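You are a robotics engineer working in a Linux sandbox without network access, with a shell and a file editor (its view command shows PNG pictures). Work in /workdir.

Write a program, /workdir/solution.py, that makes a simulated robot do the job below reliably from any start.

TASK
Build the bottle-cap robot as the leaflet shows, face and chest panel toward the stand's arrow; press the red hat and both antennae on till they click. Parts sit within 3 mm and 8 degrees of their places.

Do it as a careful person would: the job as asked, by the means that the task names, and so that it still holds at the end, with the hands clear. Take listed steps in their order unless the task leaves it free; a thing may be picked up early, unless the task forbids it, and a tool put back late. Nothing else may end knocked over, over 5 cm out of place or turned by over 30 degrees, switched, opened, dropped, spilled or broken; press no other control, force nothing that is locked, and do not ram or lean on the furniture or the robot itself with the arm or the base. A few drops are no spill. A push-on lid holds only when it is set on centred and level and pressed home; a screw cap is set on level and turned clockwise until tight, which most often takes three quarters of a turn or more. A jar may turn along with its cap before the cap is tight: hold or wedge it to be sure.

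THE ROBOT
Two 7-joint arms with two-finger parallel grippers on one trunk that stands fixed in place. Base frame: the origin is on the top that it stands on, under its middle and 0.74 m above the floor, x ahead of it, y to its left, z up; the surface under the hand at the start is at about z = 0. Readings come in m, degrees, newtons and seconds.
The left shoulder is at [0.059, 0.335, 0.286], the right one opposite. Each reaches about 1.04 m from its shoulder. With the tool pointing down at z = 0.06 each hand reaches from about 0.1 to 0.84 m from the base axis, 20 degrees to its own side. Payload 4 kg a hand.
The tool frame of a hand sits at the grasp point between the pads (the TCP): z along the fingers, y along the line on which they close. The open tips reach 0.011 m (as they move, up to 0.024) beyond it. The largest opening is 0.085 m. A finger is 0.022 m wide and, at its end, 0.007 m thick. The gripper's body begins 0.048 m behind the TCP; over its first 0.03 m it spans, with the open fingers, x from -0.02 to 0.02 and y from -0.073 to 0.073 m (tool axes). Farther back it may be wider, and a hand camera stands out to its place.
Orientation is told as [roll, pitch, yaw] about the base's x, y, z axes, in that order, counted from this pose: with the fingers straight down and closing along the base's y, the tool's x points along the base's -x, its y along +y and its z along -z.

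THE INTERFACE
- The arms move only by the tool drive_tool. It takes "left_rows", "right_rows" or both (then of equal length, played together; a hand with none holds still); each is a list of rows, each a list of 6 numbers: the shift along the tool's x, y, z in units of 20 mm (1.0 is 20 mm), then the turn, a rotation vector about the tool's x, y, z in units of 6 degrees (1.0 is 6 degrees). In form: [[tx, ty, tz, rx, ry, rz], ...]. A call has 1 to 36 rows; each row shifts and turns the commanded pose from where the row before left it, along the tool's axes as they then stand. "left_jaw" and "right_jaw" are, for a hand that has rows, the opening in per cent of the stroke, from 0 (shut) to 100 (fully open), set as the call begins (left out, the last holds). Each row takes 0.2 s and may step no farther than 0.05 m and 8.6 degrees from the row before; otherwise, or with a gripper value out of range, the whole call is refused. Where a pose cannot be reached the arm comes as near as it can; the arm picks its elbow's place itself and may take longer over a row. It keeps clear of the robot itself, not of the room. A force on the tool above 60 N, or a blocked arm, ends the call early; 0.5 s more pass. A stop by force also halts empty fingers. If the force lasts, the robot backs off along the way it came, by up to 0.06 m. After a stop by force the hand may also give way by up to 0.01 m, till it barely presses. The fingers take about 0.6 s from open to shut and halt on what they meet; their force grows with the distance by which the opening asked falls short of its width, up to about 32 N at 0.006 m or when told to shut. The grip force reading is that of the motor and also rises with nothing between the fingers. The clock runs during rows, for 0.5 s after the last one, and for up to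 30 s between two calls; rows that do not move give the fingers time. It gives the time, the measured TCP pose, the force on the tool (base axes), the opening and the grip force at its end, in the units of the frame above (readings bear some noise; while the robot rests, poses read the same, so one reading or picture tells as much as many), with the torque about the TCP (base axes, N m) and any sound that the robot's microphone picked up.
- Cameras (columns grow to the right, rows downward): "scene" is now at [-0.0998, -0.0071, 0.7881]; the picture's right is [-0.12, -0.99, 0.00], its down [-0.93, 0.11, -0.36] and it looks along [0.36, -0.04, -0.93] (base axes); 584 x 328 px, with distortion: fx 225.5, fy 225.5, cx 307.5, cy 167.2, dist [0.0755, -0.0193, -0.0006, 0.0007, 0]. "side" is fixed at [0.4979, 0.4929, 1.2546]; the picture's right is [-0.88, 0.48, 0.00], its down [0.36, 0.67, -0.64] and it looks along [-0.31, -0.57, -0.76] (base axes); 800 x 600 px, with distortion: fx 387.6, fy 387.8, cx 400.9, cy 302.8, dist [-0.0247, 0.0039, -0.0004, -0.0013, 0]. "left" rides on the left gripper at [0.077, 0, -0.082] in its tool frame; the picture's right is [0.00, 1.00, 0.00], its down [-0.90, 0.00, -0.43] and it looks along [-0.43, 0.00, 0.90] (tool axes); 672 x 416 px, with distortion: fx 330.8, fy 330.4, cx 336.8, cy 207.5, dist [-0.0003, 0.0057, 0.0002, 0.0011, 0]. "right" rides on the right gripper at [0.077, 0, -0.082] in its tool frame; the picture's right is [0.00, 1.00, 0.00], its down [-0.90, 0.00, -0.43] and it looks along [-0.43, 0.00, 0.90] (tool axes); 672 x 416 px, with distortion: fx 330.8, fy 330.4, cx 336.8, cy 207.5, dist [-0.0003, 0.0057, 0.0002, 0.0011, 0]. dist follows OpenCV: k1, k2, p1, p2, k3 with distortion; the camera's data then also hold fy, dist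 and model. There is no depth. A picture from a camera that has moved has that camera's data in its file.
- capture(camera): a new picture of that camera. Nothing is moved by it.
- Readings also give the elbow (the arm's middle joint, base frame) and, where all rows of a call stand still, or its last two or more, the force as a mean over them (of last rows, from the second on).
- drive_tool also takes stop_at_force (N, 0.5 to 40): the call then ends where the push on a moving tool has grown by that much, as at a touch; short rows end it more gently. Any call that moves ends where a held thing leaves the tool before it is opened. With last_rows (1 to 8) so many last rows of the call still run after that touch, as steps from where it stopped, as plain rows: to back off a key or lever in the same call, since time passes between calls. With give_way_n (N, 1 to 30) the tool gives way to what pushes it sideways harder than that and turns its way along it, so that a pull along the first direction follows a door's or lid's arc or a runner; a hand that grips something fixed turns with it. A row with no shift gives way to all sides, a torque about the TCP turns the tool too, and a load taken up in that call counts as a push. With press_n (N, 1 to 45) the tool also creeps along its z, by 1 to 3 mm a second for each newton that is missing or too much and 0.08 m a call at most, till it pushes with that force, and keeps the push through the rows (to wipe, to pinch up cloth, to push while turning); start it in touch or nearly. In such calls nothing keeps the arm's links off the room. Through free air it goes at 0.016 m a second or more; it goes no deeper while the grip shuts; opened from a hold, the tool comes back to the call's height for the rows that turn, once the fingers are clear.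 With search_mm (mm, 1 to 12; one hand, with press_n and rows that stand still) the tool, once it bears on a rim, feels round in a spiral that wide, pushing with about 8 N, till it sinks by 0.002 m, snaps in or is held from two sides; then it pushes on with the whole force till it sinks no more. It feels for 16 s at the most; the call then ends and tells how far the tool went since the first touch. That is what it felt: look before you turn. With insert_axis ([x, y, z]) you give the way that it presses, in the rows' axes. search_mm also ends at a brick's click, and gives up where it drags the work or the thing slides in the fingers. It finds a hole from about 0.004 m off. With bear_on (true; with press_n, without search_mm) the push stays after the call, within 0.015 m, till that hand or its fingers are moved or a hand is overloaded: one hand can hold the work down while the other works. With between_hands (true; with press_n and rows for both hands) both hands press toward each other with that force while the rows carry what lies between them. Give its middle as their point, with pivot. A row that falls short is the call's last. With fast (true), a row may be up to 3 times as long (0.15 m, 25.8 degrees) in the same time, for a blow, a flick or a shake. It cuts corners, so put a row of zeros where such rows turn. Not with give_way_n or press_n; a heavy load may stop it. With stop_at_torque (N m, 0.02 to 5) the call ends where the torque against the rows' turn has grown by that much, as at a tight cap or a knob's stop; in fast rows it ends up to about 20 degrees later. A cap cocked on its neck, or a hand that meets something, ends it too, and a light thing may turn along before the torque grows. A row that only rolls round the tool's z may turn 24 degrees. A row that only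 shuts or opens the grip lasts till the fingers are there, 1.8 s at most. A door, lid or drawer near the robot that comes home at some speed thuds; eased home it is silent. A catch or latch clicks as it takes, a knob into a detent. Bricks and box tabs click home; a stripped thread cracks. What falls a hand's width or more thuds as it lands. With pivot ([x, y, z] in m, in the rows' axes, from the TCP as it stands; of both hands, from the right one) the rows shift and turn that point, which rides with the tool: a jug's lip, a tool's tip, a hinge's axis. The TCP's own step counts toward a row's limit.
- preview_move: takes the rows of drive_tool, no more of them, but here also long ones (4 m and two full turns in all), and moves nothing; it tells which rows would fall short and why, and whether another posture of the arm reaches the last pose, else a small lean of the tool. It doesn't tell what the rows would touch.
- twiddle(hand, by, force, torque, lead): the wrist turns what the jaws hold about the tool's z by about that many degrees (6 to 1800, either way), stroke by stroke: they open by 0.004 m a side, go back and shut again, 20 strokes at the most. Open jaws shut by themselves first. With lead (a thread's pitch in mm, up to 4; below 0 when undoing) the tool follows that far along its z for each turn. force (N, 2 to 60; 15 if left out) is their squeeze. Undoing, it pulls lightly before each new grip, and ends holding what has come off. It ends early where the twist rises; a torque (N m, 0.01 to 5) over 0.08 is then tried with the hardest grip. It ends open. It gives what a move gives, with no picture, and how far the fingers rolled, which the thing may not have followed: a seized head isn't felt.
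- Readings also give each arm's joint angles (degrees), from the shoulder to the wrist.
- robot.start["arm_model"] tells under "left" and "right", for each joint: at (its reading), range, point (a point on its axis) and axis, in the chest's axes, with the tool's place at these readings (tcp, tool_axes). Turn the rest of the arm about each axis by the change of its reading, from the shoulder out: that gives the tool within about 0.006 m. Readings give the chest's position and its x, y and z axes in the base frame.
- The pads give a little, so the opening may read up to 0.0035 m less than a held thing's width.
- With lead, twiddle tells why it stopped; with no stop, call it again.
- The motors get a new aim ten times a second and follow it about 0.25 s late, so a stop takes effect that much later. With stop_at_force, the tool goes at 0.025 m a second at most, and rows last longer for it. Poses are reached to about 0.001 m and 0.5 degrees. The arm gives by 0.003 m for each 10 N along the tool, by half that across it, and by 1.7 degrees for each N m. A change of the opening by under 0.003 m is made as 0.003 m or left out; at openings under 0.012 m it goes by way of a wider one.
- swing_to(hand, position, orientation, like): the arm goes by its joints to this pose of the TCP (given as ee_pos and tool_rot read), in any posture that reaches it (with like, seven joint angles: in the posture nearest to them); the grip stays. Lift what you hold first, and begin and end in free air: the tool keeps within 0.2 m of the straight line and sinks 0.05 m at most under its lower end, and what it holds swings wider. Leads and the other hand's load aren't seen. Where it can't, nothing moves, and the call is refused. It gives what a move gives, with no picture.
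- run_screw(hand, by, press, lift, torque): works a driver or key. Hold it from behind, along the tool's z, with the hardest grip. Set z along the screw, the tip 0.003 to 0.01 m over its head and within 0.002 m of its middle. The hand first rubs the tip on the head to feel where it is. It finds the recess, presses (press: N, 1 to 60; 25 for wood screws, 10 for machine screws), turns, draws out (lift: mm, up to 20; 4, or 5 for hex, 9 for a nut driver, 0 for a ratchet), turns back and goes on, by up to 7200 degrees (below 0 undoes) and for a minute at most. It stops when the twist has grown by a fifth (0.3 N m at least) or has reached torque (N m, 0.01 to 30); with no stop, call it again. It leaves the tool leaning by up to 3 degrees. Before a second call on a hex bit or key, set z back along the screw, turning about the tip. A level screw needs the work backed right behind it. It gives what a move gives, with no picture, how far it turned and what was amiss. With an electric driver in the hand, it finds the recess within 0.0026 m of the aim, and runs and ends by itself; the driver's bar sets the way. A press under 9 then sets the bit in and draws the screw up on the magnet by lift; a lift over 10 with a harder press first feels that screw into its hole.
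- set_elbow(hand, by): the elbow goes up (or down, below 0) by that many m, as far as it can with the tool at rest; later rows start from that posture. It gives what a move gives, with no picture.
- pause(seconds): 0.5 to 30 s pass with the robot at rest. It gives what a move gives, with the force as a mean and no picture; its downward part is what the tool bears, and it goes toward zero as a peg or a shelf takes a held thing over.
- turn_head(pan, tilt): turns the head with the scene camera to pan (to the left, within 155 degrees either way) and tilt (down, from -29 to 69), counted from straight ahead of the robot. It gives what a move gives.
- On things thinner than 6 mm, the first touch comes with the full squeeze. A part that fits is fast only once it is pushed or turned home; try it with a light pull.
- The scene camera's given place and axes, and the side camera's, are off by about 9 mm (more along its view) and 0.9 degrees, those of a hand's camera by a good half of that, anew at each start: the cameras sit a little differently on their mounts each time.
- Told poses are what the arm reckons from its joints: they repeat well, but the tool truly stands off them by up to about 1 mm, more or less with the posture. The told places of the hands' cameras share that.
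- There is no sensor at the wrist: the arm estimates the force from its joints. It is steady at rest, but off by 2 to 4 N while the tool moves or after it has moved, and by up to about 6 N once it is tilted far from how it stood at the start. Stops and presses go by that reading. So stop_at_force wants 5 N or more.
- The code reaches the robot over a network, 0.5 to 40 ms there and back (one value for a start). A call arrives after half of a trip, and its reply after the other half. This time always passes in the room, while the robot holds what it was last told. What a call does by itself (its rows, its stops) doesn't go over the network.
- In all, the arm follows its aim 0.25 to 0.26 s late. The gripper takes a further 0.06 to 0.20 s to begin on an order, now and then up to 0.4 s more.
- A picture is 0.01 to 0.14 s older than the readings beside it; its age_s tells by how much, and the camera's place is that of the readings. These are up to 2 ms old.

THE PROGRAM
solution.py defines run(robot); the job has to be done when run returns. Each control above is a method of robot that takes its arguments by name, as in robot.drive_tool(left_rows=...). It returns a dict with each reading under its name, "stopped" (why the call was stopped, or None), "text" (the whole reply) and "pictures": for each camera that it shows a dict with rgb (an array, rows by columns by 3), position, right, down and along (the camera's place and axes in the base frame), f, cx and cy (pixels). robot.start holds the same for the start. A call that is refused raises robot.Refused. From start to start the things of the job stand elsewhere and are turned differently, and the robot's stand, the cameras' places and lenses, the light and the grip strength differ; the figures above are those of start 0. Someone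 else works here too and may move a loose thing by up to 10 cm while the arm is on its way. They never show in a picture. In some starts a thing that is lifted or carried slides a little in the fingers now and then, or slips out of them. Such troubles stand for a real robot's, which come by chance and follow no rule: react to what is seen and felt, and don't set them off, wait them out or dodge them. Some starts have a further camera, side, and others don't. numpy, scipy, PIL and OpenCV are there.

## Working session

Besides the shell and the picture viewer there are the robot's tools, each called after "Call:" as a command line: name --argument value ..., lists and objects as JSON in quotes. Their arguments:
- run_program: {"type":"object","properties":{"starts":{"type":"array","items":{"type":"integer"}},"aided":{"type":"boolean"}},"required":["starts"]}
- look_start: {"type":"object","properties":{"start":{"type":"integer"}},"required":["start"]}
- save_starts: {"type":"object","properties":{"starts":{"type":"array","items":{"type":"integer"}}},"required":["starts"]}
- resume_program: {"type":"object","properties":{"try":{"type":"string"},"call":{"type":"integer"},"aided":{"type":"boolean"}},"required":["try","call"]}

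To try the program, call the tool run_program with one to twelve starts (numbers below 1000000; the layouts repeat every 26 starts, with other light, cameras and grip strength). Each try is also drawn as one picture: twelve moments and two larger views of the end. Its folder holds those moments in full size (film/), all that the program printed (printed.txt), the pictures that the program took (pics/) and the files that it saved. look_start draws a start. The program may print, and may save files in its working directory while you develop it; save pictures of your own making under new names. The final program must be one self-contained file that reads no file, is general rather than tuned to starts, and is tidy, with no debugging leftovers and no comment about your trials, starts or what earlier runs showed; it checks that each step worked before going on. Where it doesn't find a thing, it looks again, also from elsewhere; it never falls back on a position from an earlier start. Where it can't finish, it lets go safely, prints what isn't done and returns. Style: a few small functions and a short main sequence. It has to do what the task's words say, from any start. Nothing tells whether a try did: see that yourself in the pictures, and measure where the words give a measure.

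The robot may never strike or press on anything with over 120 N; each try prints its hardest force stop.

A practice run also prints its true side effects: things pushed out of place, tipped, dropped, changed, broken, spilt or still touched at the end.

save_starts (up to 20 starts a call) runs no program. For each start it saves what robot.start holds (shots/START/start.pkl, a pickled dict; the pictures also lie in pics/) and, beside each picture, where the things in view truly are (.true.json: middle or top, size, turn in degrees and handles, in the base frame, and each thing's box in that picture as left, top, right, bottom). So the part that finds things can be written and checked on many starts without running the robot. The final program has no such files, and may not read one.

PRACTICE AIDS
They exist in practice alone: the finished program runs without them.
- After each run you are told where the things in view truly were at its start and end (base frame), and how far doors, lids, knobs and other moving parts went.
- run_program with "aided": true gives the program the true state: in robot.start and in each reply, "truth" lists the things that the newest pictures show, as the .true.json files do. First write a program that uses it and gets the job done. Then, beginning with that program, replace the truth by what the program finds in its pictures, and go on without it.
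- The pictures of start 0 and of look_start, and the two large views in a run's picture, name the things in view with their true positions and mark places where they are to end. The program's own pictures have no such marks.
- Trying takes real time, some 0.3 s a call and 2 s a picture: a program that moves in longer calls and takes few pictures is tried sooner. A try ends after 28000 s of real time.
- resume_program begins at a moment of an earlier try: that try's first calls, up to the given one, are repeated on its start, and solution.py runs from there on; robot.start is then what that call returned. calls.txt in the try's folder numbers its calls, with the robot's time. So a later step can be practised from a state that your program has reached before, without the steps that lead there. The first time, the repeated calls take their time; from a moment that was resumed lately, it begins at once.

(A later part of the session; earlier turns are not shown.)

```bash
cd /workdir; cat src/a_geometry.py src/b_parts.py
```

```text
"""Builds the bottle-cap robot on its stand, in the order of the leaflet.

Things are found by fitting their outlines to the pictures of the hand cameras. Each part is
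measured in the fingers, together with its seat, just before it goes on, and looked at afterwards.
Lengths are in mm and angles in degrees; a pose is a 4 x 4 matrix in the base frame.
"""
import copy
import re
import warnings
from collections import namedtuple
from contextlib import suppress
from dataclasses import dataclass
from functools import lru_cache
from itertools import chain, islice, product

import cv2
import numpy as np
from numpy.linalg import inv, norm
from scipy.spatial import ConvexHull
from scipy.spatial.transform import Rotation

warnings.filterwarnings('ignore', 'Gimbal lock')   # the angles still give the right pose


class Snag(Exception):
    """An attempt went wrong; the step may be tried again."""


class Barred(Snag):
    """The arm cannot get to a pose."""


class Slip(Snag):
    """A part has left the fingers."""


class Lost(Exception):
    """The job cannot go on."""


# ---------------------------------------------------------------- geometry

def shift(x=0, y=0, z=0):
    pose = np.eye(4)
    pose[:3, 3] = x, y, z
    return pose


def turn(axes, angles):
    pose = np.eye(4)
    pose[:3, :3] = Rotation.from_euler(axes, angles, degrees=True).as_matrix()
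    return pose


def twist(change):
    """The pose for a small shift and a rotation vector, six numbers in all."""
    pose = shift(*change[:3])
    pose[:3, :3] = cv2.Rodrigues(np.radians(change[3:]))[0]
    return pose


def apply(pose, points):
    return np.asarray(points) @ pose[:3, :3].T + pose[:3, 3]


def raised(pose, height):
    return shift(z=height) @ pose


def between(a, b):
    """The rotation vector that turns pose a into pose b, in a's axes."""
    return Rotation.from_matrix(a[:3, :3].T @ b[:3, :3]).as_rotvec(degrees=True)


def unit(vectors):
    return vectors / np.maximum(norm(vectors, axis=-1, keepdims=True), 1e-12)


def ramp(value, zero, one):
    return np.clip((value - zero) / (one - zero), 0, 1)


def lathe(*profile, x=0, y=0, sides=24):
    """Corners of a round solid from (radius, height) pairs."""
    angles = np.arange(sides) * 2 * np.pi / sides
    ring = np.c_[np.cos(angles), np.sin(angles)] * 2 / (1 + np.cos(np.pi / sides))
    return np.vstack([np.c_[ring * radius + (x, y), np.full(sides, z)] for radius, z in profile])


def slab(width, depth, bottom, top, corner=0, x=0, y=0):
    """Corners of a box whose upright edges may be rounded."""
    arc = np.radians(np.linspace(0, 90, 7))
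    quarter = np.c_[width / 2 - corner + corner * np.cos(arc), depth / 2 - corner + corner * np.sin(arc)]
    return np.array([[x + a * u, y + b * v, z] for (u, v), a, b, z in product(quarter, (1, -1), (1, -1), (bottom, top))])


def mark(outline, z):
    """A flat mark or hole, seen only from above."""
    outline = np.asarray(outline, float)[:, :2]
    return np.vstack([np.c_[outline, np.full(len(outline), z + 0.02)], [*outline.mean(0), z + 0.1]])


def disc(radius, z, x=0, y=0):
    return mark(lathe((radius, 0), x=x, y=y, sides=16), z)


def ball(radius, z):
    return lathe(*[(radius * np.sin(a), z + radius * np.cos(a)) for a in np.linspace(0.15, np.pi - 0.15, 8)], sides=16)


def dowel(bottom, top, x=0):
    return lathe((3, bottom), (3, top - 3), (1.8, top - 0.4), x=x, sides=12)


def edge_samples(hull, pitch):
    """Rows of point, direction, the normals of both faces and length, along a hull's edges."""
    normals = hull.equations[:, :3]
    for face, (triangle, neighbours) in enumerate(zip(hull.simplices, hull.neighbors)):
        for corner, other in enumerate(neighbours):
            if other > face and normals[face] @ normals[other] < 1 - 1e-7:
                a, b = hull.points[np.delete(triangle, corner)]
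                count = max(1, round(norm(b - a) / pitch))
                for part in (np.arange(count) + 0.5) / count:
                    yield [*(a + part * (b - a)), *unit(b - a), *normals[face], *normals[other], norm(b - a) / count]


class Shape:
    """A rigid form made of (colour, corners) convex solids; those of colour None aren't looked for."""

    def __init__(self, *solids, pitch=2.5):
        hulls = [ConvexHull(corners) for _, corners in solids]
        boxes = [np.c_[np.r_[np.eye(3), -np.eye(3)], np.r_[-hull.max_bound, hull.min_bound]] for hull in hulls]
        planes = [np.unique(np.r_[hull.equations, box].round(6), axis=0) for hull, box in zip(hulls, boxes)]
        self.planes = np.vstack(planes)
        self.first_plane = np.cumsum([0] + [len(p) for p in planes[:-1]])
        edges = [np.array(list(edge_samples(hull, pitch))) for hull in hulls]
        counts = [len(e) for e in edges]
        self.points, self.along, self.face_a, self.face_b, self.length = np.split(np.vstack(edges), [3, 6, 9, 12], axis=1)
        self.colour = np.repeat([colour or '' for colour, _ in solids], counts)
        self.corners = np.vstack([hull.points[hull.vertices] for hull in hulls])
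        skin = np.vstack([self.corners, self.points])
        self.skin = skin[np.unique(np.round(skin / 2), axis=0, return_index=True)[1]]
        self.low, self.high = self.corners.min(0), self.corners.max(0)
        self.middle, self.radius = (self.low + self.high) / 2, norm(self.high - self.low) / 2

    def hides(self, eye, points, grow):
        """Which of the points the shape, grown by so much, hides from the eye."""
        rate = (points - eye) @ self.planes[:, :3].T + 1e-12
        crossing = (grow - self.planes[:, :3] @ eye - self.planes[:, 3]) / rate
        enter = np.maximum.reduceat(np.where(rate < 0, crossing, 0), self.first_plane, axis=1)
        leave = np.minimum.reduceat(np.where(rate > 0, crossing, 1), self.first_plane, axis=1)
        return (np.minimum(leave, 1) - np.maximum(enter, 0) > 0.004).any(1)

    def outline(self, eye):
        """The edge samples that the eye sees, and which of them lie on a silhouette."""
        a, b = (((eye - self.points) * face).sum(1) > 0 for face in (self.face_a, self.face_b))
        sharp = (self.face_a * self.face_b).sum(1) < 0.5
        seen = np.flatnonzero(((a != b) | (a & sharp)) & (self.colour != ''))
        seen = seen[~self.hides(eye, self.points[seen], -0.03)]
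        return seen, (a != b)[seen]


class Placed:
    """A shape at a pose."""

    def __init__(self, shape, pose):
        self.shape, self.pose, self.back = shape, pose, inv(pose)
        self.middle, self.skin = apply(pose, shape.middle), apply(pose, shape.skin)
        corners = apply(pose, shape.corners)
        self.low, self.high = corners.min(0), corners.max(0)

    def distance(self, points, far):
        """The least distance of points from the shape (below 0 inside it), but at most far."""
        shape, points = self.shape, apply(self.back, points)
        points = points[(abs(points - shape.middle) < shape.high - shape.middle + far).all(1)]
        over = points @ shape.planes[:, :3].T + shape.planes[:, 3]
        return np.maximum.reduceat(over, shape.first_plane, axis=1).min(initial=far)


def clearance(shapes, obstacles, far=20, touch=-np.inf):
    """The least distance between two lists of placed shapes, but at most far; the search ends at touch."""
    low, high = np.array([o.low for o in obstacles]), np.array([o.high for o in obstacles])
    for shape in shapes:
        for near in np.flatnonzero(((low < shape.high + far) & (high > shape.low - far)).all(1)):
            other = obstacles[near]
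            far = min(far, other.distance(shape.skin, max(far, 0)), shape.distance(other.skin, max(far, 0)))
            if far <= touch:
                return far
    return far


# ---------------------------------------------------------------- the hand and the kit

def blank(*solids, pitch=8):
    """A shape that only has to be kept clear of."""
    return Shape(*[(None, corners) for corners in solids], pitch=pitch)


def fingertip(opening):
    """How far the tips reach beyond the tool point."""
    return np.sqrt(54 ** 2 - (opening - 13) ** 2 / 4) - 29.8


@lru_cache(maxsize=None)
def fingers(opening):
    pad, tip = opening / 2, fingertip(opening)
    finger = [(pad, tip), (pad + 7, tip), (pad + 13, tip - 11), (pad + 15, tip - 40), (pad, tip - 40)]
    links = [(pad + 2, tip - 42), (pad + 20, tip - 38), (pad + 34, tip - 48),
             (50 + pad / 2, -58), (50 + pad / 2, -85), (8, -48), (8, -85)]
    solids = [np.array([[x, side * y, z] for x in (-half, half) for y, z in profile])
              for half, profile in ((11, finger), (19, links)) for side in (1, -1)]
    return blank(*solids, pitch=6)


PALM = blank(slab(40, 70, -85, -48), slab(24, 40, -125, -75, x=-44), slab(39, 46, -118, -72, x=81), slab(50, 96, -175, -118, x=58))
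WRIST = blank(lathe((38, -78), (48, -160), (48, -360), sides=12), pitch=16)
SIGHT = (-0.6, 0, 0.8)   # from the camera to the fingertips
Grip = namedtuple('Grip', 'pose width cost')   # the tool's pose in the part's frame


def poor_view(tool):
    """A cost for the camera's not looking down on what is in the fingers."""
    return ramp(tool[2, :3] @ SIGHT, -0.8, 0)


def grips(width, angle, tip_x, tip_z, cost):
    """The grips, camera to either side, with the tool tilted by angle from the part's downward axis."""
    tools = [shift(tip_x, 0, tip_z) @ turn('xzy', (180, camera, -angle)) @ shift(z=-fingertip(width)) for camera in (0, 180)]
    return [Grip(tool, width, cost + poor_view(tool)) for tool in tools]


def side_on(found):
    """Favours the grips in which the camera sees the far end of a long part."""
    return [grip._replace(cost=grip.cost + 4 * ramp(-grip.pose[2, :3] @ SIGHT, 0.81, 0.95)) for grip in found]


def top_grips(width, lowest, cost=0):
    """Grips from above, the fingers' lowest corner at the given height."""
    return [grip for angle in (0, 15, 25, 35)
            for grip in grips(width, angle, min(angle, 5), lowest + 11 * np.sin(np.radians(angle)), cost + angle / 20)]


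def both_ways(found):
    return found + [grip._replace(pose=turn('z', 180) @ grip.pose) for grip in found]


def side_grips(width, height, bite, angles=(45, 60, 75, 90, 105, 120, 135), cost=0):
    """Grips for a lying part: a corner of the pads goes bite past its axis, the contact centred at height."""
    found = []
    for angle in angles:
        slope = np.radians(min(angle, 180 - angle))
        corner = (min(bite * np.tan(slope), 22 * np.sin(slope)) - bite / np.tan(slope)) / 2
        along = (corner - 11 * np.sin(slope)) * (1 if angle <= 90 else -1)
        found += grips(width, angle, bite - 11 * np.cos(slope), height + along, cost + abs(angle - 45) / 60)
    return found


def end_grips(length):
    """Grips that take a lying part by its two ends, in the middle of the pads or near a corner."""
    across = shift(z=length / 2) @ turn('x', 90)
    return [g._replace(pose=across @ g.pose) for aside in (0, -8, 8) for g in grips(length, 90, 3, aside, 1 + abs(aside) / 16)]


def ball_grips(width, height, angles):
    """Grips for a lying part by a ball on its axis, which comes near the pads' lowest corner."""
    found = []
    for angle in angles:
        sin, cos = np.sin(np.radians(angle)), np.cos(np.radians(angle))
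        aside = -7.3 * np.sign(90 - angle) if angle != 90 else 6
        depth = (4.8 - (11 - abs(aside)) * abs(cos)) / sin
        found += grips(width, angle, aside * cos + depth * sin, height + aside * sin - depth * cos, 2.5)
    return found


def tipping_grips(width, height, spin):
    """Slanting grips about the middle of a box, to turn it upright."""
    found = [grip for slope in np.radians((45, 60, 75, 90, 135))
             for grip in grips(width, np.degrees(slope), 8 * np.sin(slope), height - 8 * np.cos(slope), 0)]
    return both_ways([grip._replace(pose=turn('z', spin) @ grip.pose) for grip in found])


POKES = [grip._replace(pose=turn('x', lean) @ shift(y=7 * np.sign(lean)) @ grip.pose, cost=abs(lean) / 10)
         for lean in (0, 20, -20) for grip in grips(0, 0, 0, 0, 0)]   # the shut fingertips, down on a point


@dataclass(eq=False)
class Kind:
    name: str
    shape: Shape
    seeds: list = ()    # (colour, middle, least and greatest area) of patches that give it away
    rests: list = ()    # the poses in which it may lie on the table, the steadiest first
    grips: list = ()
    rescues: list = ()  # further grips, good enough to get it out of a tight spot
    falls: list = ()    # further ways up in which it may land
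    round: bool = False
    steady: int = 1     # in how many of the rests it may be put down

    def landings(self):
        """The poses that it may be in after a fall, flat or leaning on something."""
        leans = [turn('xy', angles) for angles in ((0, 0), (15, 0), (-15, 0), (0, 15), (0, -15))]
        poses = [lean @ pose for pose in [*self.rests, *self.falls] for lean in leans]
        return [raised(pose, -Placed(self.shape, pose).low[2]) for pose in poses] if self.rests[0][2, 2] > 0.9 else self.rests


class Thing(Placed):
    def __init__(self, kind, pose):
        super().__init__(kind.shape, pose)
        self.kind = kind


def lying(tilt, height):
    return shift(z=height) @ turn('y', tilt)


def cap(name, colour, radius, height, lowest):
    shape = Shape((colour, lathe((radius - 0.8, 0), (radius, 1), (radius, height - 1.3), (radius - 1, height - 0.2))),
                  ('hole', disc(3.75, height - 0.2)))
    return Kind(name, shape, [(colour, (0, 0, height / 2), radius ** 2, 8 * radius ** 2)], [shift(), lying(90, radius)],
                top_grips(2 * radius, lowest) + side_grips(2 * radius, height / 2, 9, cost=1), end_grips(height),
                round=True, steady=2)


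def facing(corners):
    """A mark put on the front (-y) of a part."""
    return apply(turn('x', 90), corners)


STAND = Kind(
    'stand', Shape((None, slab(124, 80, 0, 15.6, 21.5)), ('green', slab(119.2, 74.9, 16.1, 16.2, 19.5)),
                   ('wood', dowel(16.2, 102, -22.1)), ('wood', dowel(16.2, 102, 22.1)),
                   ('white', mark([(-4.1, -12), (4.1, -12), (4.1, -22.1), (-4.1, -22.1)], 16.2)),
                   ('white', mark([(-11.4, -22.1), (11.4, -22.1), (0, -35.5)], 16.2))),
    seeds=[('green', (0, 0, 16), 2500, 11000)],
    rests=[shift()])
TRAY_FLOOR = 4
BLOCKS = [slab(side, side, TRAY_FLOOR, top, x=x, y=-55)
          for x, side, top in ((-115, 23.3, 28), (-55, 23.3, 28), (0, 15.7, 15.7), (50.5, 15.7, 15.7))]
TRAY = Kind(
    'tray', Shape(('wood', slab(306, 216, 13.4, 13.5, 12)), *[('wood', block) for block in BLOCKS], pitch=4),
    seeds=[('wood', (0, 0, 4), 20000, 80000)],
    rests=[shift()])
WIDE_CAP = cap('wide cap', 'black', 19, 14, 4)
BLUE_LEG = cap('blue leg piece', 'blue', 15, 24, 9)
ORANGE_LEG = cap('orange leg piece', 'orange', 15, 24, 9)
NECK = cap('neck cap', 'purple', 15, 12, 2.5)
BODY = Kind(
    'body', Shape(('yellow', np.vstack([slab(70, 36.2, 0, 60, 1.5), slab(75, 41.2, 2.5, 57.5, 4)])),
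                  ('wood', slab(132.2, 21.8, 60, 65)), ('wood', dowel(65, 127)),
                  ('hole', disc(6.9, 65, -53.2)), ('hole', disc(6.9, 65, 53.2)),
                  ('black', facing(mark(slab(59, 44.2, 0, 1, 4, y=28.4), 20.6)))),
    seeds=[('yellow', (0, 0, 35), 700, 7000)],
    rests=[shift()],
    grips=both_ways(grips(42, 0, 26, 45, 0.5) + grips(42, 15, -14, 45, 0.3) + grips(42, 30, -14, 45, 1.5)),
    rescues=tipping_grips(75, 25, 90),
    falls=[turn('x', 90), turn('x', -90)])
HEAD = Kind(
    'head', Shape(('white', slab(60.2, 42, 0, 40)), ('spot', disc(4, 0) * (1, 1, -1)),
                  ('spot', disc(3.75, 40)), ('spot', disc(2.75, 40, -22.1)), ('spot', disc(2.75, 40, 22.1))),
    seeds=[('white', (0, 0, 30), 1500, 6000), ('spot', (0, 0, 40), 24, 75), ('blue', (13.5, -21, 21), 60, 220)],
    rests=[shift()],
    grips=both_ways(top_grips(42, 19)),
    rescues=tipping_grips(42, 20, 0) + tipping_grips(60, 20, 90),
    falls=[turn('x', -90), turn('y', 90), turn('x', 180)])
HAT = Kind(
    'hat', Shape(('red', lathe((11, 0), (8.1, 16.2), (6.9, 17.7)))),
    seeds=[('red', (0, 0, 8), 150, 800)],
    rests=[shift(), lying(100, 10.8)],
    grips=[*top_grips(20.5, 2.5), *grips(20.5, 0, 6, 2.5, 0.5), *top_grips(19, 7, cost=1),
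           *side_grips(20.5, 12, 6, (75, 90), cost=1), *side_grips(18.5, 16.5, 6, (45, 60), cost=1.5)],
    rescues=top_grips(18, 11.5, cost=1) + side_grips(20, 8, 6, cost=1) + side_grips(20, 8, 2.5, cost=1) + end_grips(17.7),
    round=True,
    steady=2)
ARM = Kind(
    'arm', Shape(('red', lathe((2.6, 0), (3.6, 1), (5.5, 7.7), (6.05, 15.4))), ('white', lathe((6.05, 15.4), (6.05, 50.2))),
                 ('red', lathe((13.8, 50.2), (13.3, 62)))),
    seeds=[('red', (0, 0, 56), 200, 1200)],
    rests=[lying(79.5, 4), lying(105, 29), shift()],
    grips=side_on(top_grips(28, 52) + side_grips(28, 56, 8, (30, 45, 60, 75, 90, 105, 120, 135))),
    rescues=[*side_grips(28, 56, 3), *side_grips(28, 65, 3, (90,)), *side_grips(28, 47, 3, (90,)), *end_grips(62),
             *[grip for height in (18, 28, 37) for grip in side_grips(12, height, 3, cost=1)]],
    round=True)
ANTENNA = Kind(
    'antenna', Shape(('wood', lathe((1.3, 0), (2.1, 1.5), (2.1, 8.5), sides=12)),
                     ('green', lathe((5.8, 8.5), (5.8, 24.6), (2.9, 30.7))), ('red', ball(5.85, 35.8))),
    seeds=[('green', (0, 0, 18), 60, 450)],
    rests=[lying(90, 5.8), lying(112, 14), lying(68, 0)],
    grips=side_on(side_grips(11.6, 21.5, 4.8, (45,)) + side_grips(11.6, 19, 4.8, cost=0.5) + ball_grips(11.6, 35.8, (45, 60))),
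    rescues=[*end_grips(41.6), *side_grips(11.6, 12, 4, cost=1), *side_grips(11.6, 19, 4, cost=1),
             *ball_grips(11.6, 35.8, (75, 90, 105, 120))],
    round=True)
# How far the things that others are set on may turn out to have moved, along and about the three axes.
PLAY = {STAND: (5, 5, 1, 0.01, 0.01, 5), BODY: (2, 2, 0.5, 0.2, 0.2, 2), HEAD: (2, 2, 0.5, 0.2, 0.2, 10)}
SWIVELS = range(-75, 91, 15)   # the head is free on its dowel
FRONT = np.array([[[x, -21, z] for x in range(-24, 25, 3)] for z in range(12, 31, 3)], float)   # on the face, or the chest panel
CAPS = [WIDE_CAP, BLUE_LEG, ORANGE_LEG, NECK]
PARTS = [BODY, HEAD, ARM, *CAPS, HAT, ANTENNA]

# A part's seat is given in the frame of its base. It slides down to there from the height entry above it
# and is let go at one of the heights drops.
Step = namedtuple('Step', 'kind base seat entry drops clicks')
DOWELS, ARM_HOLES = (-22.1, 22.1), (-53.2, 53.2)
STEPS = [
    *[Step(WIDE_CAP, STAND, shift(x, 0, 18), 84, (0.5, 6, 12, 16, 22), False) for x in DOWELS],
    *[Step(BLUE_LEG, STAND, shift(x, 0, 32), 70, (0.5, 6, 14), False) for x in DOWELS],
    *[Step(ORANGE_LEG, STAND, shift(x, 0, 56), 46, (0.5, 6, 14), False) for x in DOWELS],
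    Step(BODY, STAND, shift(z=80), 22, (0,), False),
    *[Step(ARM, BODY, shift(x, 0, 14.8), 50.2, (0.5, 4, 9, 15, 22), False) for x in ARM_HOLES],
    Step(NECK, BODY, shift(z=65), 62, (0.5, 4, 10), False),
    Step(HEAD, BODY, shift(z=77), 50, (0,), False),
    Step(HAT, HEAD, shift(z=40), 10, (1.5, 3), True),
    *[Step(ANTENNA, HEAD, shift(x, 0, 31.5), 8.5, (1.5, 3, 4.5), True) for x in DOWELS],
]
```

```bash
cd /workdir; cat src/c_vision.py src/d_arm.py
```

```text
# ---------------------------------------------------------------- seeing

HUES = {'red': (0, 12, 0.5), 'orange': (25, 10, 0.55), 'yellow': (46, 8, 0.6), 'green': (125, 28, 0.3),
        'blue': (221, 14, 0.45), 'purple': (277, 20, 0.33), 'wood': (34, 14, 0.22)}   # hue, its spread, least saturation
Edges = namedtuple('Edges', 'points found normal offset weight size')


def colour_cast(rgb):
    """The colour of the bright, dull surfaces in a picture, at unit brightness."""
    smooth = cv2.blur(rgb.astype(np.float32), (5, 5))
    _, saturation, value = cv2.split(cv2.cvtColor(smooth, cv2.COLOR_RGB2HSV))
    bright = (value >= np.percentile(value, 45)) & (value <= max(245, np.percentile(value, 55)))
    white = np.median(smooth[bright & (saturation <= np.median(saturation[bright]))], axis=0)
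    return white / white.max()


def colour_maps(rgb):
    """For each colour, how much each pixel looks like it, from 0 to 255."""
    hue, saturation, value = cv2.split(cv2.cvtColor(np.maximum(cv2.GaussianBlur(rgb, (0, 0), 0.7), 0.004), cv2.COLOR_RGB2HSV))
    maps = {colour: ramp(abs((hue - middle + 180) % 360 - 180), spread + 6, spread - 2) * ramp(saturation, least - 0.12, least + 0.03)
            for colour, (middle, spread, least) in HUES.items()}
    maps['white'] = ramp(saturation, 0.28, 0.12) * ramp(value, 0.25, 0.45)
    maps['black'] = ramp(value, 0.6, 0.35) * ramp(saturation * value / (value + 0.05), 0.38, 0.22)
    maps['spot'] = ramp(value / cv2.dilate(value * maps['white'] + 0.01, np.ones((25, 25))), 0.7, 0.5)
    maps['hole'] = np.full_like(value, 0.5)
    return {colour: cv2.convertScaleAbs(like, alpha=255) for colour, like in maps.items()}


def sample(image, pixels):
    pixels = pixels.astype(np.float32)
    return cv2.remap(image, pixels[..., 0], pixels[..., 1], cv2.INTER_LINEAR, borderMode=cv2.BORDER_CONSTANT)


class Shot:
    """A picture of a hand camera, free of distortion and colour cast."""

    def __init__(self, picture, arm):
        self.arm, self.tool = arm, arm.tool
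        self.focal, self.centre = np.array([picture['f'], picture['fy']]), np.array([picture['cx'], picture['cy']])
        lens = np.array([[picture['f'], 0, picture['cx']], [0, picture['fy'], picture['cy']], [0, 0, 1]])
        self.size = picture['rgb'].shape[1::-1]
        grid = cv2.initUndistortRectifyMap(lens, np.array(picture['dist'], float), None, lens, self.size, cv2.CV_32FC1)
        rgb = cv2.remap(picture['rgb'].astype(np.float32), *grid, cv2.INTER_CUBIC, borderMode=cv2.BORDER_REPLICATE)
        rgb /= np.median(arm.casts, axis=0).astype(np.float32)
        self.rgb = rgb / np.float32(np.percentile(rgb.max(2), 75))
        self.maps = colour_maps(self.rgb)
        self.hand = [Placed(fingers(round(arm.opening)), arm.tool), *arm.burden(arm.tool)]

    @property
    def camera(self):
        return self.tool @ self.arm.mount

    def in_hand(self):
        """The same picture, with the tool's frame for the world's."""
        shot = copy.copy(self)
        shot.tool, shot.hand = np.eye(4), [Placed(self.hand[0].shape, np.eye(4))]
        return shot

    def pixels(self, points, camera=None):
        seen = apply(inv(self.camera if camera is None else camera), points)
        return seen[..., :2] / np.maximum(seen[..., 2:], 1) * self.focal + self.centre

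    def shows(self, points, others):
        """Which points lie in the picture, hidden neither by the hand nor by the other things."""
        pixels, eye = self.pixels(points), self.camera[:3, 3]
        free = ((pixels > 3) & (pixels < np.subtract(self.size, 4))).all(1)
        rays = unit(points - eye)
        for thing, grow in [(part, 1.5) for part in self.hand] + [(other, 0.5) for other in others]:
            middle = thing.middle - eye
            near = free & (middle @ middle - (rays @ middle) ** 2 < (thing.shape.radius + grow) ** 2)
            if near.any():
                free[near] = ~thing.shape.hides(apply(thing.back, eye), apply(thing.back, points[near]), grow)
        return free


def expect(shape, pose, shot, others):
    """The outline that a picture should show: its samples, their pixels, outward normals and lengths."""
    index, rim = shape.outline(apply(inv(pose), shot.camera[:3, 3]))
    shown = shot.shows(apply(pose, shape.points[index]), others)
    index, rim = index[shown], rim[shown]
    at, ahead, out = (shot.pixels(apply(pose, shape.points[index] + 0.1 * way))
                      for way in (0, shape.along[index], unit(shape.face_a[index] + shape.face_b[index])))
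    normal = unit(ahead - at)[:, ::-1] * (1, -1)
    normal *= np.where(((out - at) * normal).sum(1, keepdims=True) < 0, -1, 1)
    size = np.minimum(norm(ahead - at, axis=1) * shape.length[index, 0] * 10 / 3, 2.5) * np.where(rim, 1, 0.4)
    return index, rim, at, normal, size


def colour_match(colours, shot, pixels):
    """How much each row of pixels looks like that row's colour."""
    like = np.zeros(pixels.shape[:2])
    for colour in set(colours):
        like[colours == colour] = sample(shot.maps[colour], pixels[colours == colour])
    return like / 255


def find_edges(shape, pose, shot, reach, others):
    """Looks across the expected outline, up to reach pixels, for the picture's edges."""
    index, rim, at, normal, size = expect(shape, pose, shot, others)
    if len(index) < 4:
        return None
    steps = np.arange(-reach - 2, reach + 2.1, 0.5)
    lines = at[:, None] + steps[:, None] * normal[:, None]
    profile = sum(sample(shot.rgb, lines + k * normal[:, None, ::-1] * (1, -1)) for k in (-1, 0, 1)) / 3
    slope = norm(profile[:, 5:-3] - profile[:, 3:-5], axis=2)
    like = colour_match(shape.colour[index], shot, lines)
    fitting = (0.15 + like[:, :-8]) * np.where(rim[:, None], 1.25 - like[:, 8:], 0.25 + like[:, 8:])
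    peak = np.pad((slope[:, 1:-1] >= slope[:, :-2]) & (slope[:, 1:-1] > slope[:, 2:]), ((0, 0), (1, 1)))
    merit = np.sqrt(slope) * fitting * peak * np.exp(-0.8 * (steps[4:-4] / reach) ** 2)
    rows, best = np.arange(len(index)), np.clip(merit.argmax(1), 1, merit.shape[1] - 2)
    before, top, after = (slope[rows, best + k] for k in (-1, 0, 1))
    offset = steps[4:-4][best] + 0.25 * np.clip((before - after) / np.minimum(before - 2 * top + after, -1e-9), -2, 2)
    weight = ramp(top, 0.015, 0.07) * ramp(fitting[rows, best], 0.1, 0.55) * peak[rows, best]
    return Edges(shape.points[index], at + offset[:, None] * normal, normal, offset, weight, size)


def misses(edges, pixels, reach):
    """Weighted distances of the pixels from the edges that were found."""
    trust = edges.weight * edges.size / (1 + (3 * edges.offset / reach) ** 2)
    return ((pixels - edges.found) * edges.normal).sum(1) * np.sqrt(trust)


def improve(misfit, guess):
    """One Gauss-Newton step."""
    now = misfit(guess)
    slopes = np.array([misfit(guess + step) - now for step in np.eye(len(guess)) * 1e-4]).T / 1e-4
    return guess - np.linalg.lstsq(slopes, now, rcond=None)[0]


def fit(shape, pose, shots, doubt, others=(), reaches=(8, 6, 4, 3, 2, 2)):
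    """Moves a pose onto the pictures.

    doubt tells how far it may be off along and about the world's axes: six numbers, or a row of six for each way.
    """
    middle, ways = shift(*apply(pose, shape.middle)), np.diag(doubt) if np.ndim(doubt) == 1 else doubt
    rest, change = inv(middle) @ pose, np.zeros(len(ways))
    for reach in reaches:
        found = [(shot, find_edges(shape, pose, shot, reach, others)) for shot in shots]

        def misfit(x):
            trial = middle @ twist(x @ ways) @ rest
            return np.concatenate([x, *[misses(e, shot.pixels(apply(trial, e.points)), reach) for shot, e in found if e]])
        change = improve(misfit, change)
        pose = middle @ twist(change @ ways) @ rest
    return pose


def support(shape, pose, shots, others=()):
    """For each picture, the lengths of outline that it bears out, give or take a pixel or two, and that it should show."""
    lengths = np.zeros((len(shots), 2))
    for row, edges in zip(lengths, (find_edges(shape, pose, shot, 4, others) for shot in shots)):
        if edges:
            pull = edges.normal.T * edges.weight * edges.size * np.exp(-(edges.offset / 3) ** 2)
            rest = edges.offset - edges.normal @ np.linalg.solve(pull @ edges.normal + 2 * np.eye(2), pull @ edges.offset)
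            row[:] = edges.size @ (edges.weight * np.exp(-(rest / 1.5) ** 2)), edges.size.sum()
    return lengths


def evidence(lengths):
    borne, due = lengths.sum(0)
    return (borne - 0.4 * due) / np.sqrt(due + 10)


def confirmed(lengths, times=1):
    return ((lengths[:, 0] > 0.45 * lengths[:, 1]) & (lengths[:, 0] > 6)).sum() >= times and evidence(lengths) > 0


def doubt_at_rest(pose):
    """A thing that stands on the table is level; one that lies may lean on something."""
    return np.array([10, 10, 3, 0.3, 0.3, 15] if abs(pose[2, 2]) > 0.99 else [10, 10, 5, 12, 12, 20])


def patches(shot, colour, height, least, most, others):
    """Middles of the patches of a colour that have the right area if they lie at that height."""
    _, _, stats, middles = cv2.connectedComponentsWithStats(shot.maps[colour] // 128)
    rays = np.c_[(middles[1:] - shot.centre) / shot.focal, np.ones(len(middles) - 1)] @ shot.camera[:3, :3].T
    depths = (height - shot.camera[2, 3]) / np.minimum(rays[:, 2], -1e-6)
    points = shot.camera[:3, 3] + depths[:, None] * rays
    areas = stats[1:, 4] * depths ** 2 / shot.focal.prod() / norm(rays, axis=1)
    points = points[(least < areas) & (areas < most) & (abs(points[:, :2] - (240, 0)) < (320, 800)).all(1)]
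    return points[shot.shows(points, others)]


def likeness(shape, pose, shot, slips):
    """How sharply the colours end at the outline, with the pose shifted by each of the slips."""
    index, rim, at, normal, size = expect(shape, pose, shot, ())
    middle = apply(pose, shape.middle)
    at = at[:, None] + shot.pixels(middle + slips) - shot.pixels(middle)
    across = normal[:, None] * shot.focal[0] * shape.radius / norm(middle - shot.camera[:3, 3])
    contrast = sum(side * colour_match(shape.colour[index], shot, at - side * depth * across)
                   for depth, side in product((0.04, 0.1), (1, -1)))
    return (size * rim) @ contrast


def guesses(kind, rests, shot, others):
    """Rough poses of a kind of thing that a picture suggests."""
    steps = np.linspace(-1, 1, 3 if kind.round else 9) * (0.08 if kind.round else 0.25) * kind.shape.radius
    slips = np.array(list(product(steps, steps, [0])))
    for (colour, seed, least, most), rest in product(kind.seeds, rests):
        seed = apply(rest, seed)
        yaws = [0] if kind.round and abs(rest[2, 2]) > 0.99 else range(0, 360, 15 if kind.round else 8)
        for x, y, _ in patches(shot, colour, seed[2] + 2, least, most, others):
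            poses = [shift(x, y) @ turn('z', yaw) @ shift(-seed[0], -seed[1], 2) @ rest for yaw in yaws]
            scores = np.array([likeness(kind.shape, pose, shot, slips) for pose in poses])
            which, slip = np.unravel_index(scores.argmax(), scores.shape)
            best = shift(*slips[slip]) @ poses[which]
            yield best
            if not kind.round:
                yield shift(*2 * apply(best, kind.shape.middle)[:2]) @ turn('z', 180) @ best


def pattern(pose, shots, others):
    """Above 0 if the front of the body or head at this pose is patterned, below 0 if it is plain."""
    points, total = apply(pose, FRONT), 0
    for shot in shots:
        sight = apply(inv(pose), shot.camera[:3, 3]) - FRONT.mean((0, 1))
        if sight[1] < 0 and shot.shows(points.reshape(-1, 3), others).mean() > 0.95:
            shades = np.log(abs(sample(shot.rgb, shot.pixels(points))[..., 0]) + 0.02)
            total += -sight[1] ** 3 / norm(sight) ** 7 * (min(abs(np.diff(shades)).mean(), 0.1) - 0.05)
    return total


def face_first(thing, shots, others):
    """The body or head, turned so that the side with the pattern is its front."""
    if thing.kind.round:
        return thing
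    return Thing(thing.kind, max((thing.pose, thing.pose @ turn('z', 180)), key=lambda pose: pattern(pose, shots, others)))


def alike(a, b):
    axes = [2] if a.kind.round else [1, 2]
    return norm(a.middle - b.middle) < 6 and norm(a.pose[:3, axes] - b.pose[:3, axes], axis=0).max() < 0.25


def detect(kind, shots, others=(), times=2, fallen=False):
    """Things of a kind that at least so many pictures show, each with its evidence."""
    found, tried, plain = [], [], []
    for shot in shots:
        for pose in guesses(kind, kind.landings() if fallen else kind.rests, shot, [*others, *plain]):
            guess = Thing(kind, fit(kind.shape, pose, [shot], doubt_at_rest(pose), others, (12, 8, 5, 3)))
            if confirmed(support(kind.shape, guess.pose, [shot], others)) and not any(alike(guess, thing) for thing in tried):
                thing = Thing(kind, fit(kind.shape, guess.pose, shots, doubt_at_rest(pose), others))
                lengths = support(kind.shape, thing.pose, shots, others)
                tried.append(thing)
                if confirmed(lengths, times) and abs(thing.pose[2, 2] - pose[2, 2]) < 0.5:
                    found.append((evidence(lengths), thing))
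                    if lengths[:, 0].sum() > 0.62 * lengths[:, 1].sum():
                        plain.append(thing)
    return sorted(found, key=lambda pair: -pair[0])


def calibrate(arm, sightings):
    """Finds how the camera really sits on the hand, from (picture, pose of the stand in it) pairs."""
    stand, mount = sightings[-1][1], arm.mount
    found = [(shot, find_edges(STAND.shape, pose, shot, 2, ())) for shot, pose in sightings]
    doubt = np.array([10, 10, 10, 1, 1, 1] + [30, 30, 1e3, 0.1, 0.1, 10] + [0.4] * 3 * len(found))

    def misfit(x):
        pose = stand @ twist(x[6:12])
        views = [misses(e, shot.pixels(apply(pose, e.points), shift(*sway) @ shot.tool @ mount @ twist(x[:6])), 2)
                 for (shot, e), sway in zip(found, x[12:].reshape(-1, 3))]
        return np.concatenate([x / doubt, pose[2, :2] / 0.002, [pose[2, 3] / 0.1], *views])
    change = np.zeros(len(doubt))
    for _ in range(4):
        change = improve(misfit, change)
    arm.mount = mount @ twist(change[:6])
    return stand @ twist(change[6:12])


# ---------------------------------------------------------------- one arm

LINKS = (0, 420.8, 0, 314.3, 0, 309.5, 0)
JOINT_LIMITS = np.array([168, 120, 168, 143, 115, 112, 168])
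PARKED = np.array([0, -30, 0, 88, 0, 22, 0])
DOWN = turn('y', 180)
UPPER_ARM = blank(lathe((52, -LINKS[1]), (76, -30), (76, 50), sides=12), pitch=20)
FOREARM = blank(lathe((52, -LINKS[3]), (60, -30), (60, 50), sides=12), pitch=20)


def hand(tool, opening):
    return [Placed(shape, tool) for shape in (fingers(round(opening)), PALM, WRIST)]


class Arm:
    """An arm with its gripper and camera. A held thing's pose is in the tool's frame."""

    def __init__(self, robot, side):
        self.robot, self.side = robot, side
        self.signs = np.array([1, 1, -1, 1, -1, 1, -1]) if side == 'right' else np.array([-1, 1, 1, 1, 1, 1, 1])
        self.shoulder = np.array([60, -330 * self.signs[0], 285.7])
        self.held, self.width, self.pick, self.clicked = None, 0, None, False
        self.read(robot.start)
        self.aim = self.tool
        picture = robot.start['pictures'][side]
        camera = shift(*1000 * np.array(picture['position']))
        camera[:3, :3] = Rotation.from_matrix(np.c_[picture['right'], picture['down'], picture['along']]).as_matrix()
        self.mount = inv(self.tool) @ camera
        self.casts = [colour_cast(picture['rgb'])]

    def read(self, reply):
        self.tool = shift(*1000 * np.array(reply[self.side + '_ee_pos'])) @ turn('xyz', reply[self.side + '_tool_rot']) @ DOWN
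        self.joints = np.array(reply[self.side + '_joint angles'])
        self.opening = 1000 * reply[self.side + '_opening']
        self.load = reply[self.side + '_force'][2]
        heard = ' '.join(line for line in reply['text'].split('\n') if line.startswith('heard'))
        for sound in re.findall('snap|click|pop', heard):
            self.clicked = sound != 'pop'   # a pop is a part that has come loose again

    def frames(self, joints):
        """The poses at the end of each link; the last is the tool's."""
        frames = [shift(*self.shoulder)]
        for axis, angle, length in zip('zyzyzyz', joints * self.signs + (0, 0, 0, 0, 0, 0, 180), LINKS):
            frames.append(frames[-1] @ turn(axis, angle) @ shift(z=length))
        return frames

    def solve(self, tool):
        """The joint angles for a tool pose, elbow up."""
        upper, fore, hand = LINKS[1::2]
        x, y, z = apply(tool, (0, 0, -hand)) - self.shoulder
        bend = np.arccos(np.clip((x * x + y * y + z * z - upper ** 2 - fore ** 2) / (2 * upper * fore), -1, 1))
        lift = np.arctan2(np.hypot(x, y), z) - np.arctan2(fore * np.sin(bend), upper + fore * np.cos(bend))
        bearing, lift, bend = np.degrees([np.arctan2(y, x), lift, bend])
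        wrist = turn('ZY', (bearing, lift + bend)).T @ tool
        roll, pitch, spin = np.degrees([np.arctan2(wrist[1, 2], wrist[0, 2]), np.arccos(np.clip(wrist[2, 2], -1, 1)),
                                        np.arctan2(-wrist[2, 1], wrist[2, 0])])
        if abs(roll) > 130:
            roll, pitch, spin = roll % 360 - 180, -pitch, spin % 360 - 180
        return np.array([bearing, lift, 0, bend, roll, pitch, spin]) * self.signs

    def strain(self, tool):
        """A cost for nearing the joints' limits; infinite beyond them."""
        joints = self.solve(tool)
        spare = min(*(JOINT_LIMITS - abs(joints)), joints[3] - 20, abs(joints[5]) - 8)
        return np.inf if spare < 0 else max(0, 1 - spare / 15) ** 2 + abs(joints[4]) / 200

    def burden(self, tool):
        return [Thing(self.held.kind, tool @ self.held.pose)] if self.held else []

    def bulk(self, joints, opening):
        """The placed shapes of the arm, from the fingers to the shoulder."""
        frames = self.frames(joints)
        return [*hand(frames[-1], opening), Placed(FOREARM, frames[4]), Placed(UPPER_ARM, frames[2])]

    def settle(self, reply, aim):
        """Takes in a reply, and notices a held part that has gone."""
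        self.read(reply)
        self.aim = self.tool if reply['stopped'] else aim
        if self.held and self.opening < self.width - 5:
            name, self.held = self.held.kind.name, None
            raise Slip(f'the {name} slipped out of the fingers')

    def swing(self, end, stride=55):
        """Goes to the given joint angles, in arcs short enough to stay near their chords."""
        for joints in np.linspace(self.joints, end, 2 + int(abs(end - self.joints)[:6].max() // stride))[1:]:
            tool = self.frames(joints)[-1]
            angles = Rotation.from_matrix((tool @ DOWN)[:3, :3]).as_euler('xyz', degrees=True)
            try:
                reply = self.robot.swing_to(hand=self.side, position=(tool[:3, 3] / 1000).tolist(),
                                            orientation=angles.tolist(), like=joints.tolist())
            except self.robot.Refused as refusal:
                if stride < 15:
                    raise Barred(f'the {self.side} arm will not go there: {refusal}')
                return self.swing(end, stride / 2)
            self.settle(reply, tool)
            if norm(self.tool[:3, 3] - tool[:3, 3]) > 10:
                raise Snag(f'the {self.side} arm was held up')

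    def push(self, tool, speed, **options):
        """Aims along a straight line at speed (mm/s); gives the distance by which the tool fell short."""
        way, rotation = tool[:3, 3] - self.aim[:3, 3], between(self.aim, tool)
        count = int(np.clip(np.ceil(max(norm(way) / (0.2 * speed), norm(rotation) / 6)), 1, 36))
        axes = [(self.aim @ twist([0, 0, 0, *rotation * k / count]))[:3, :3] for k in range(count)]
        rows = [(np.r_[way @ now / 20, rotation / 6] / count).tolist() for now in axes]
        self.settle(self.robot.drive_tool(**{self.side + '_rows': rows}, **options), tool)
        return norm(self.tool[:3, 3] - tool[:3, 3])

    def glide(self, tool, speed=120):
        """A straight move through free air."""
        for _ in range(3):
            if self.push(tool, speed) < 2.5:
                return
            self.aim = self.tool
        raise Barred(f'the {self.side} arm fell short')

    def feel(self, tool):
        """A slow move that ends at a touch. The force reading is noisy, so a touch has to be felt twice."""
        short = np.inf
        for _ in range(4):
            before, short = short, self.push(tool, 25, stop_at_force=8)
            if short < 2 or before - short < 2:
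                break
        return short

    def jaws(self, opening):
        if opening:
            self.held = None
        reply = self.robot.drive_tool(**{self.side + '_rows': [[0] * 6] * 3, self.side + '_jaw': float(min(100, opening / 0.85))})
        self.settle(reply, self.aim)

    def look(self):
        self.settle(self.robot.pause(seconds=0.5), self.aim)
        picture = self.robot.capture(camera=self.side)['pictures'][self.side]
        if len(self.casts) < 9:
            self.casts.append(colour_cast(picture['rgb']))
        return Shot(picture, self)
```

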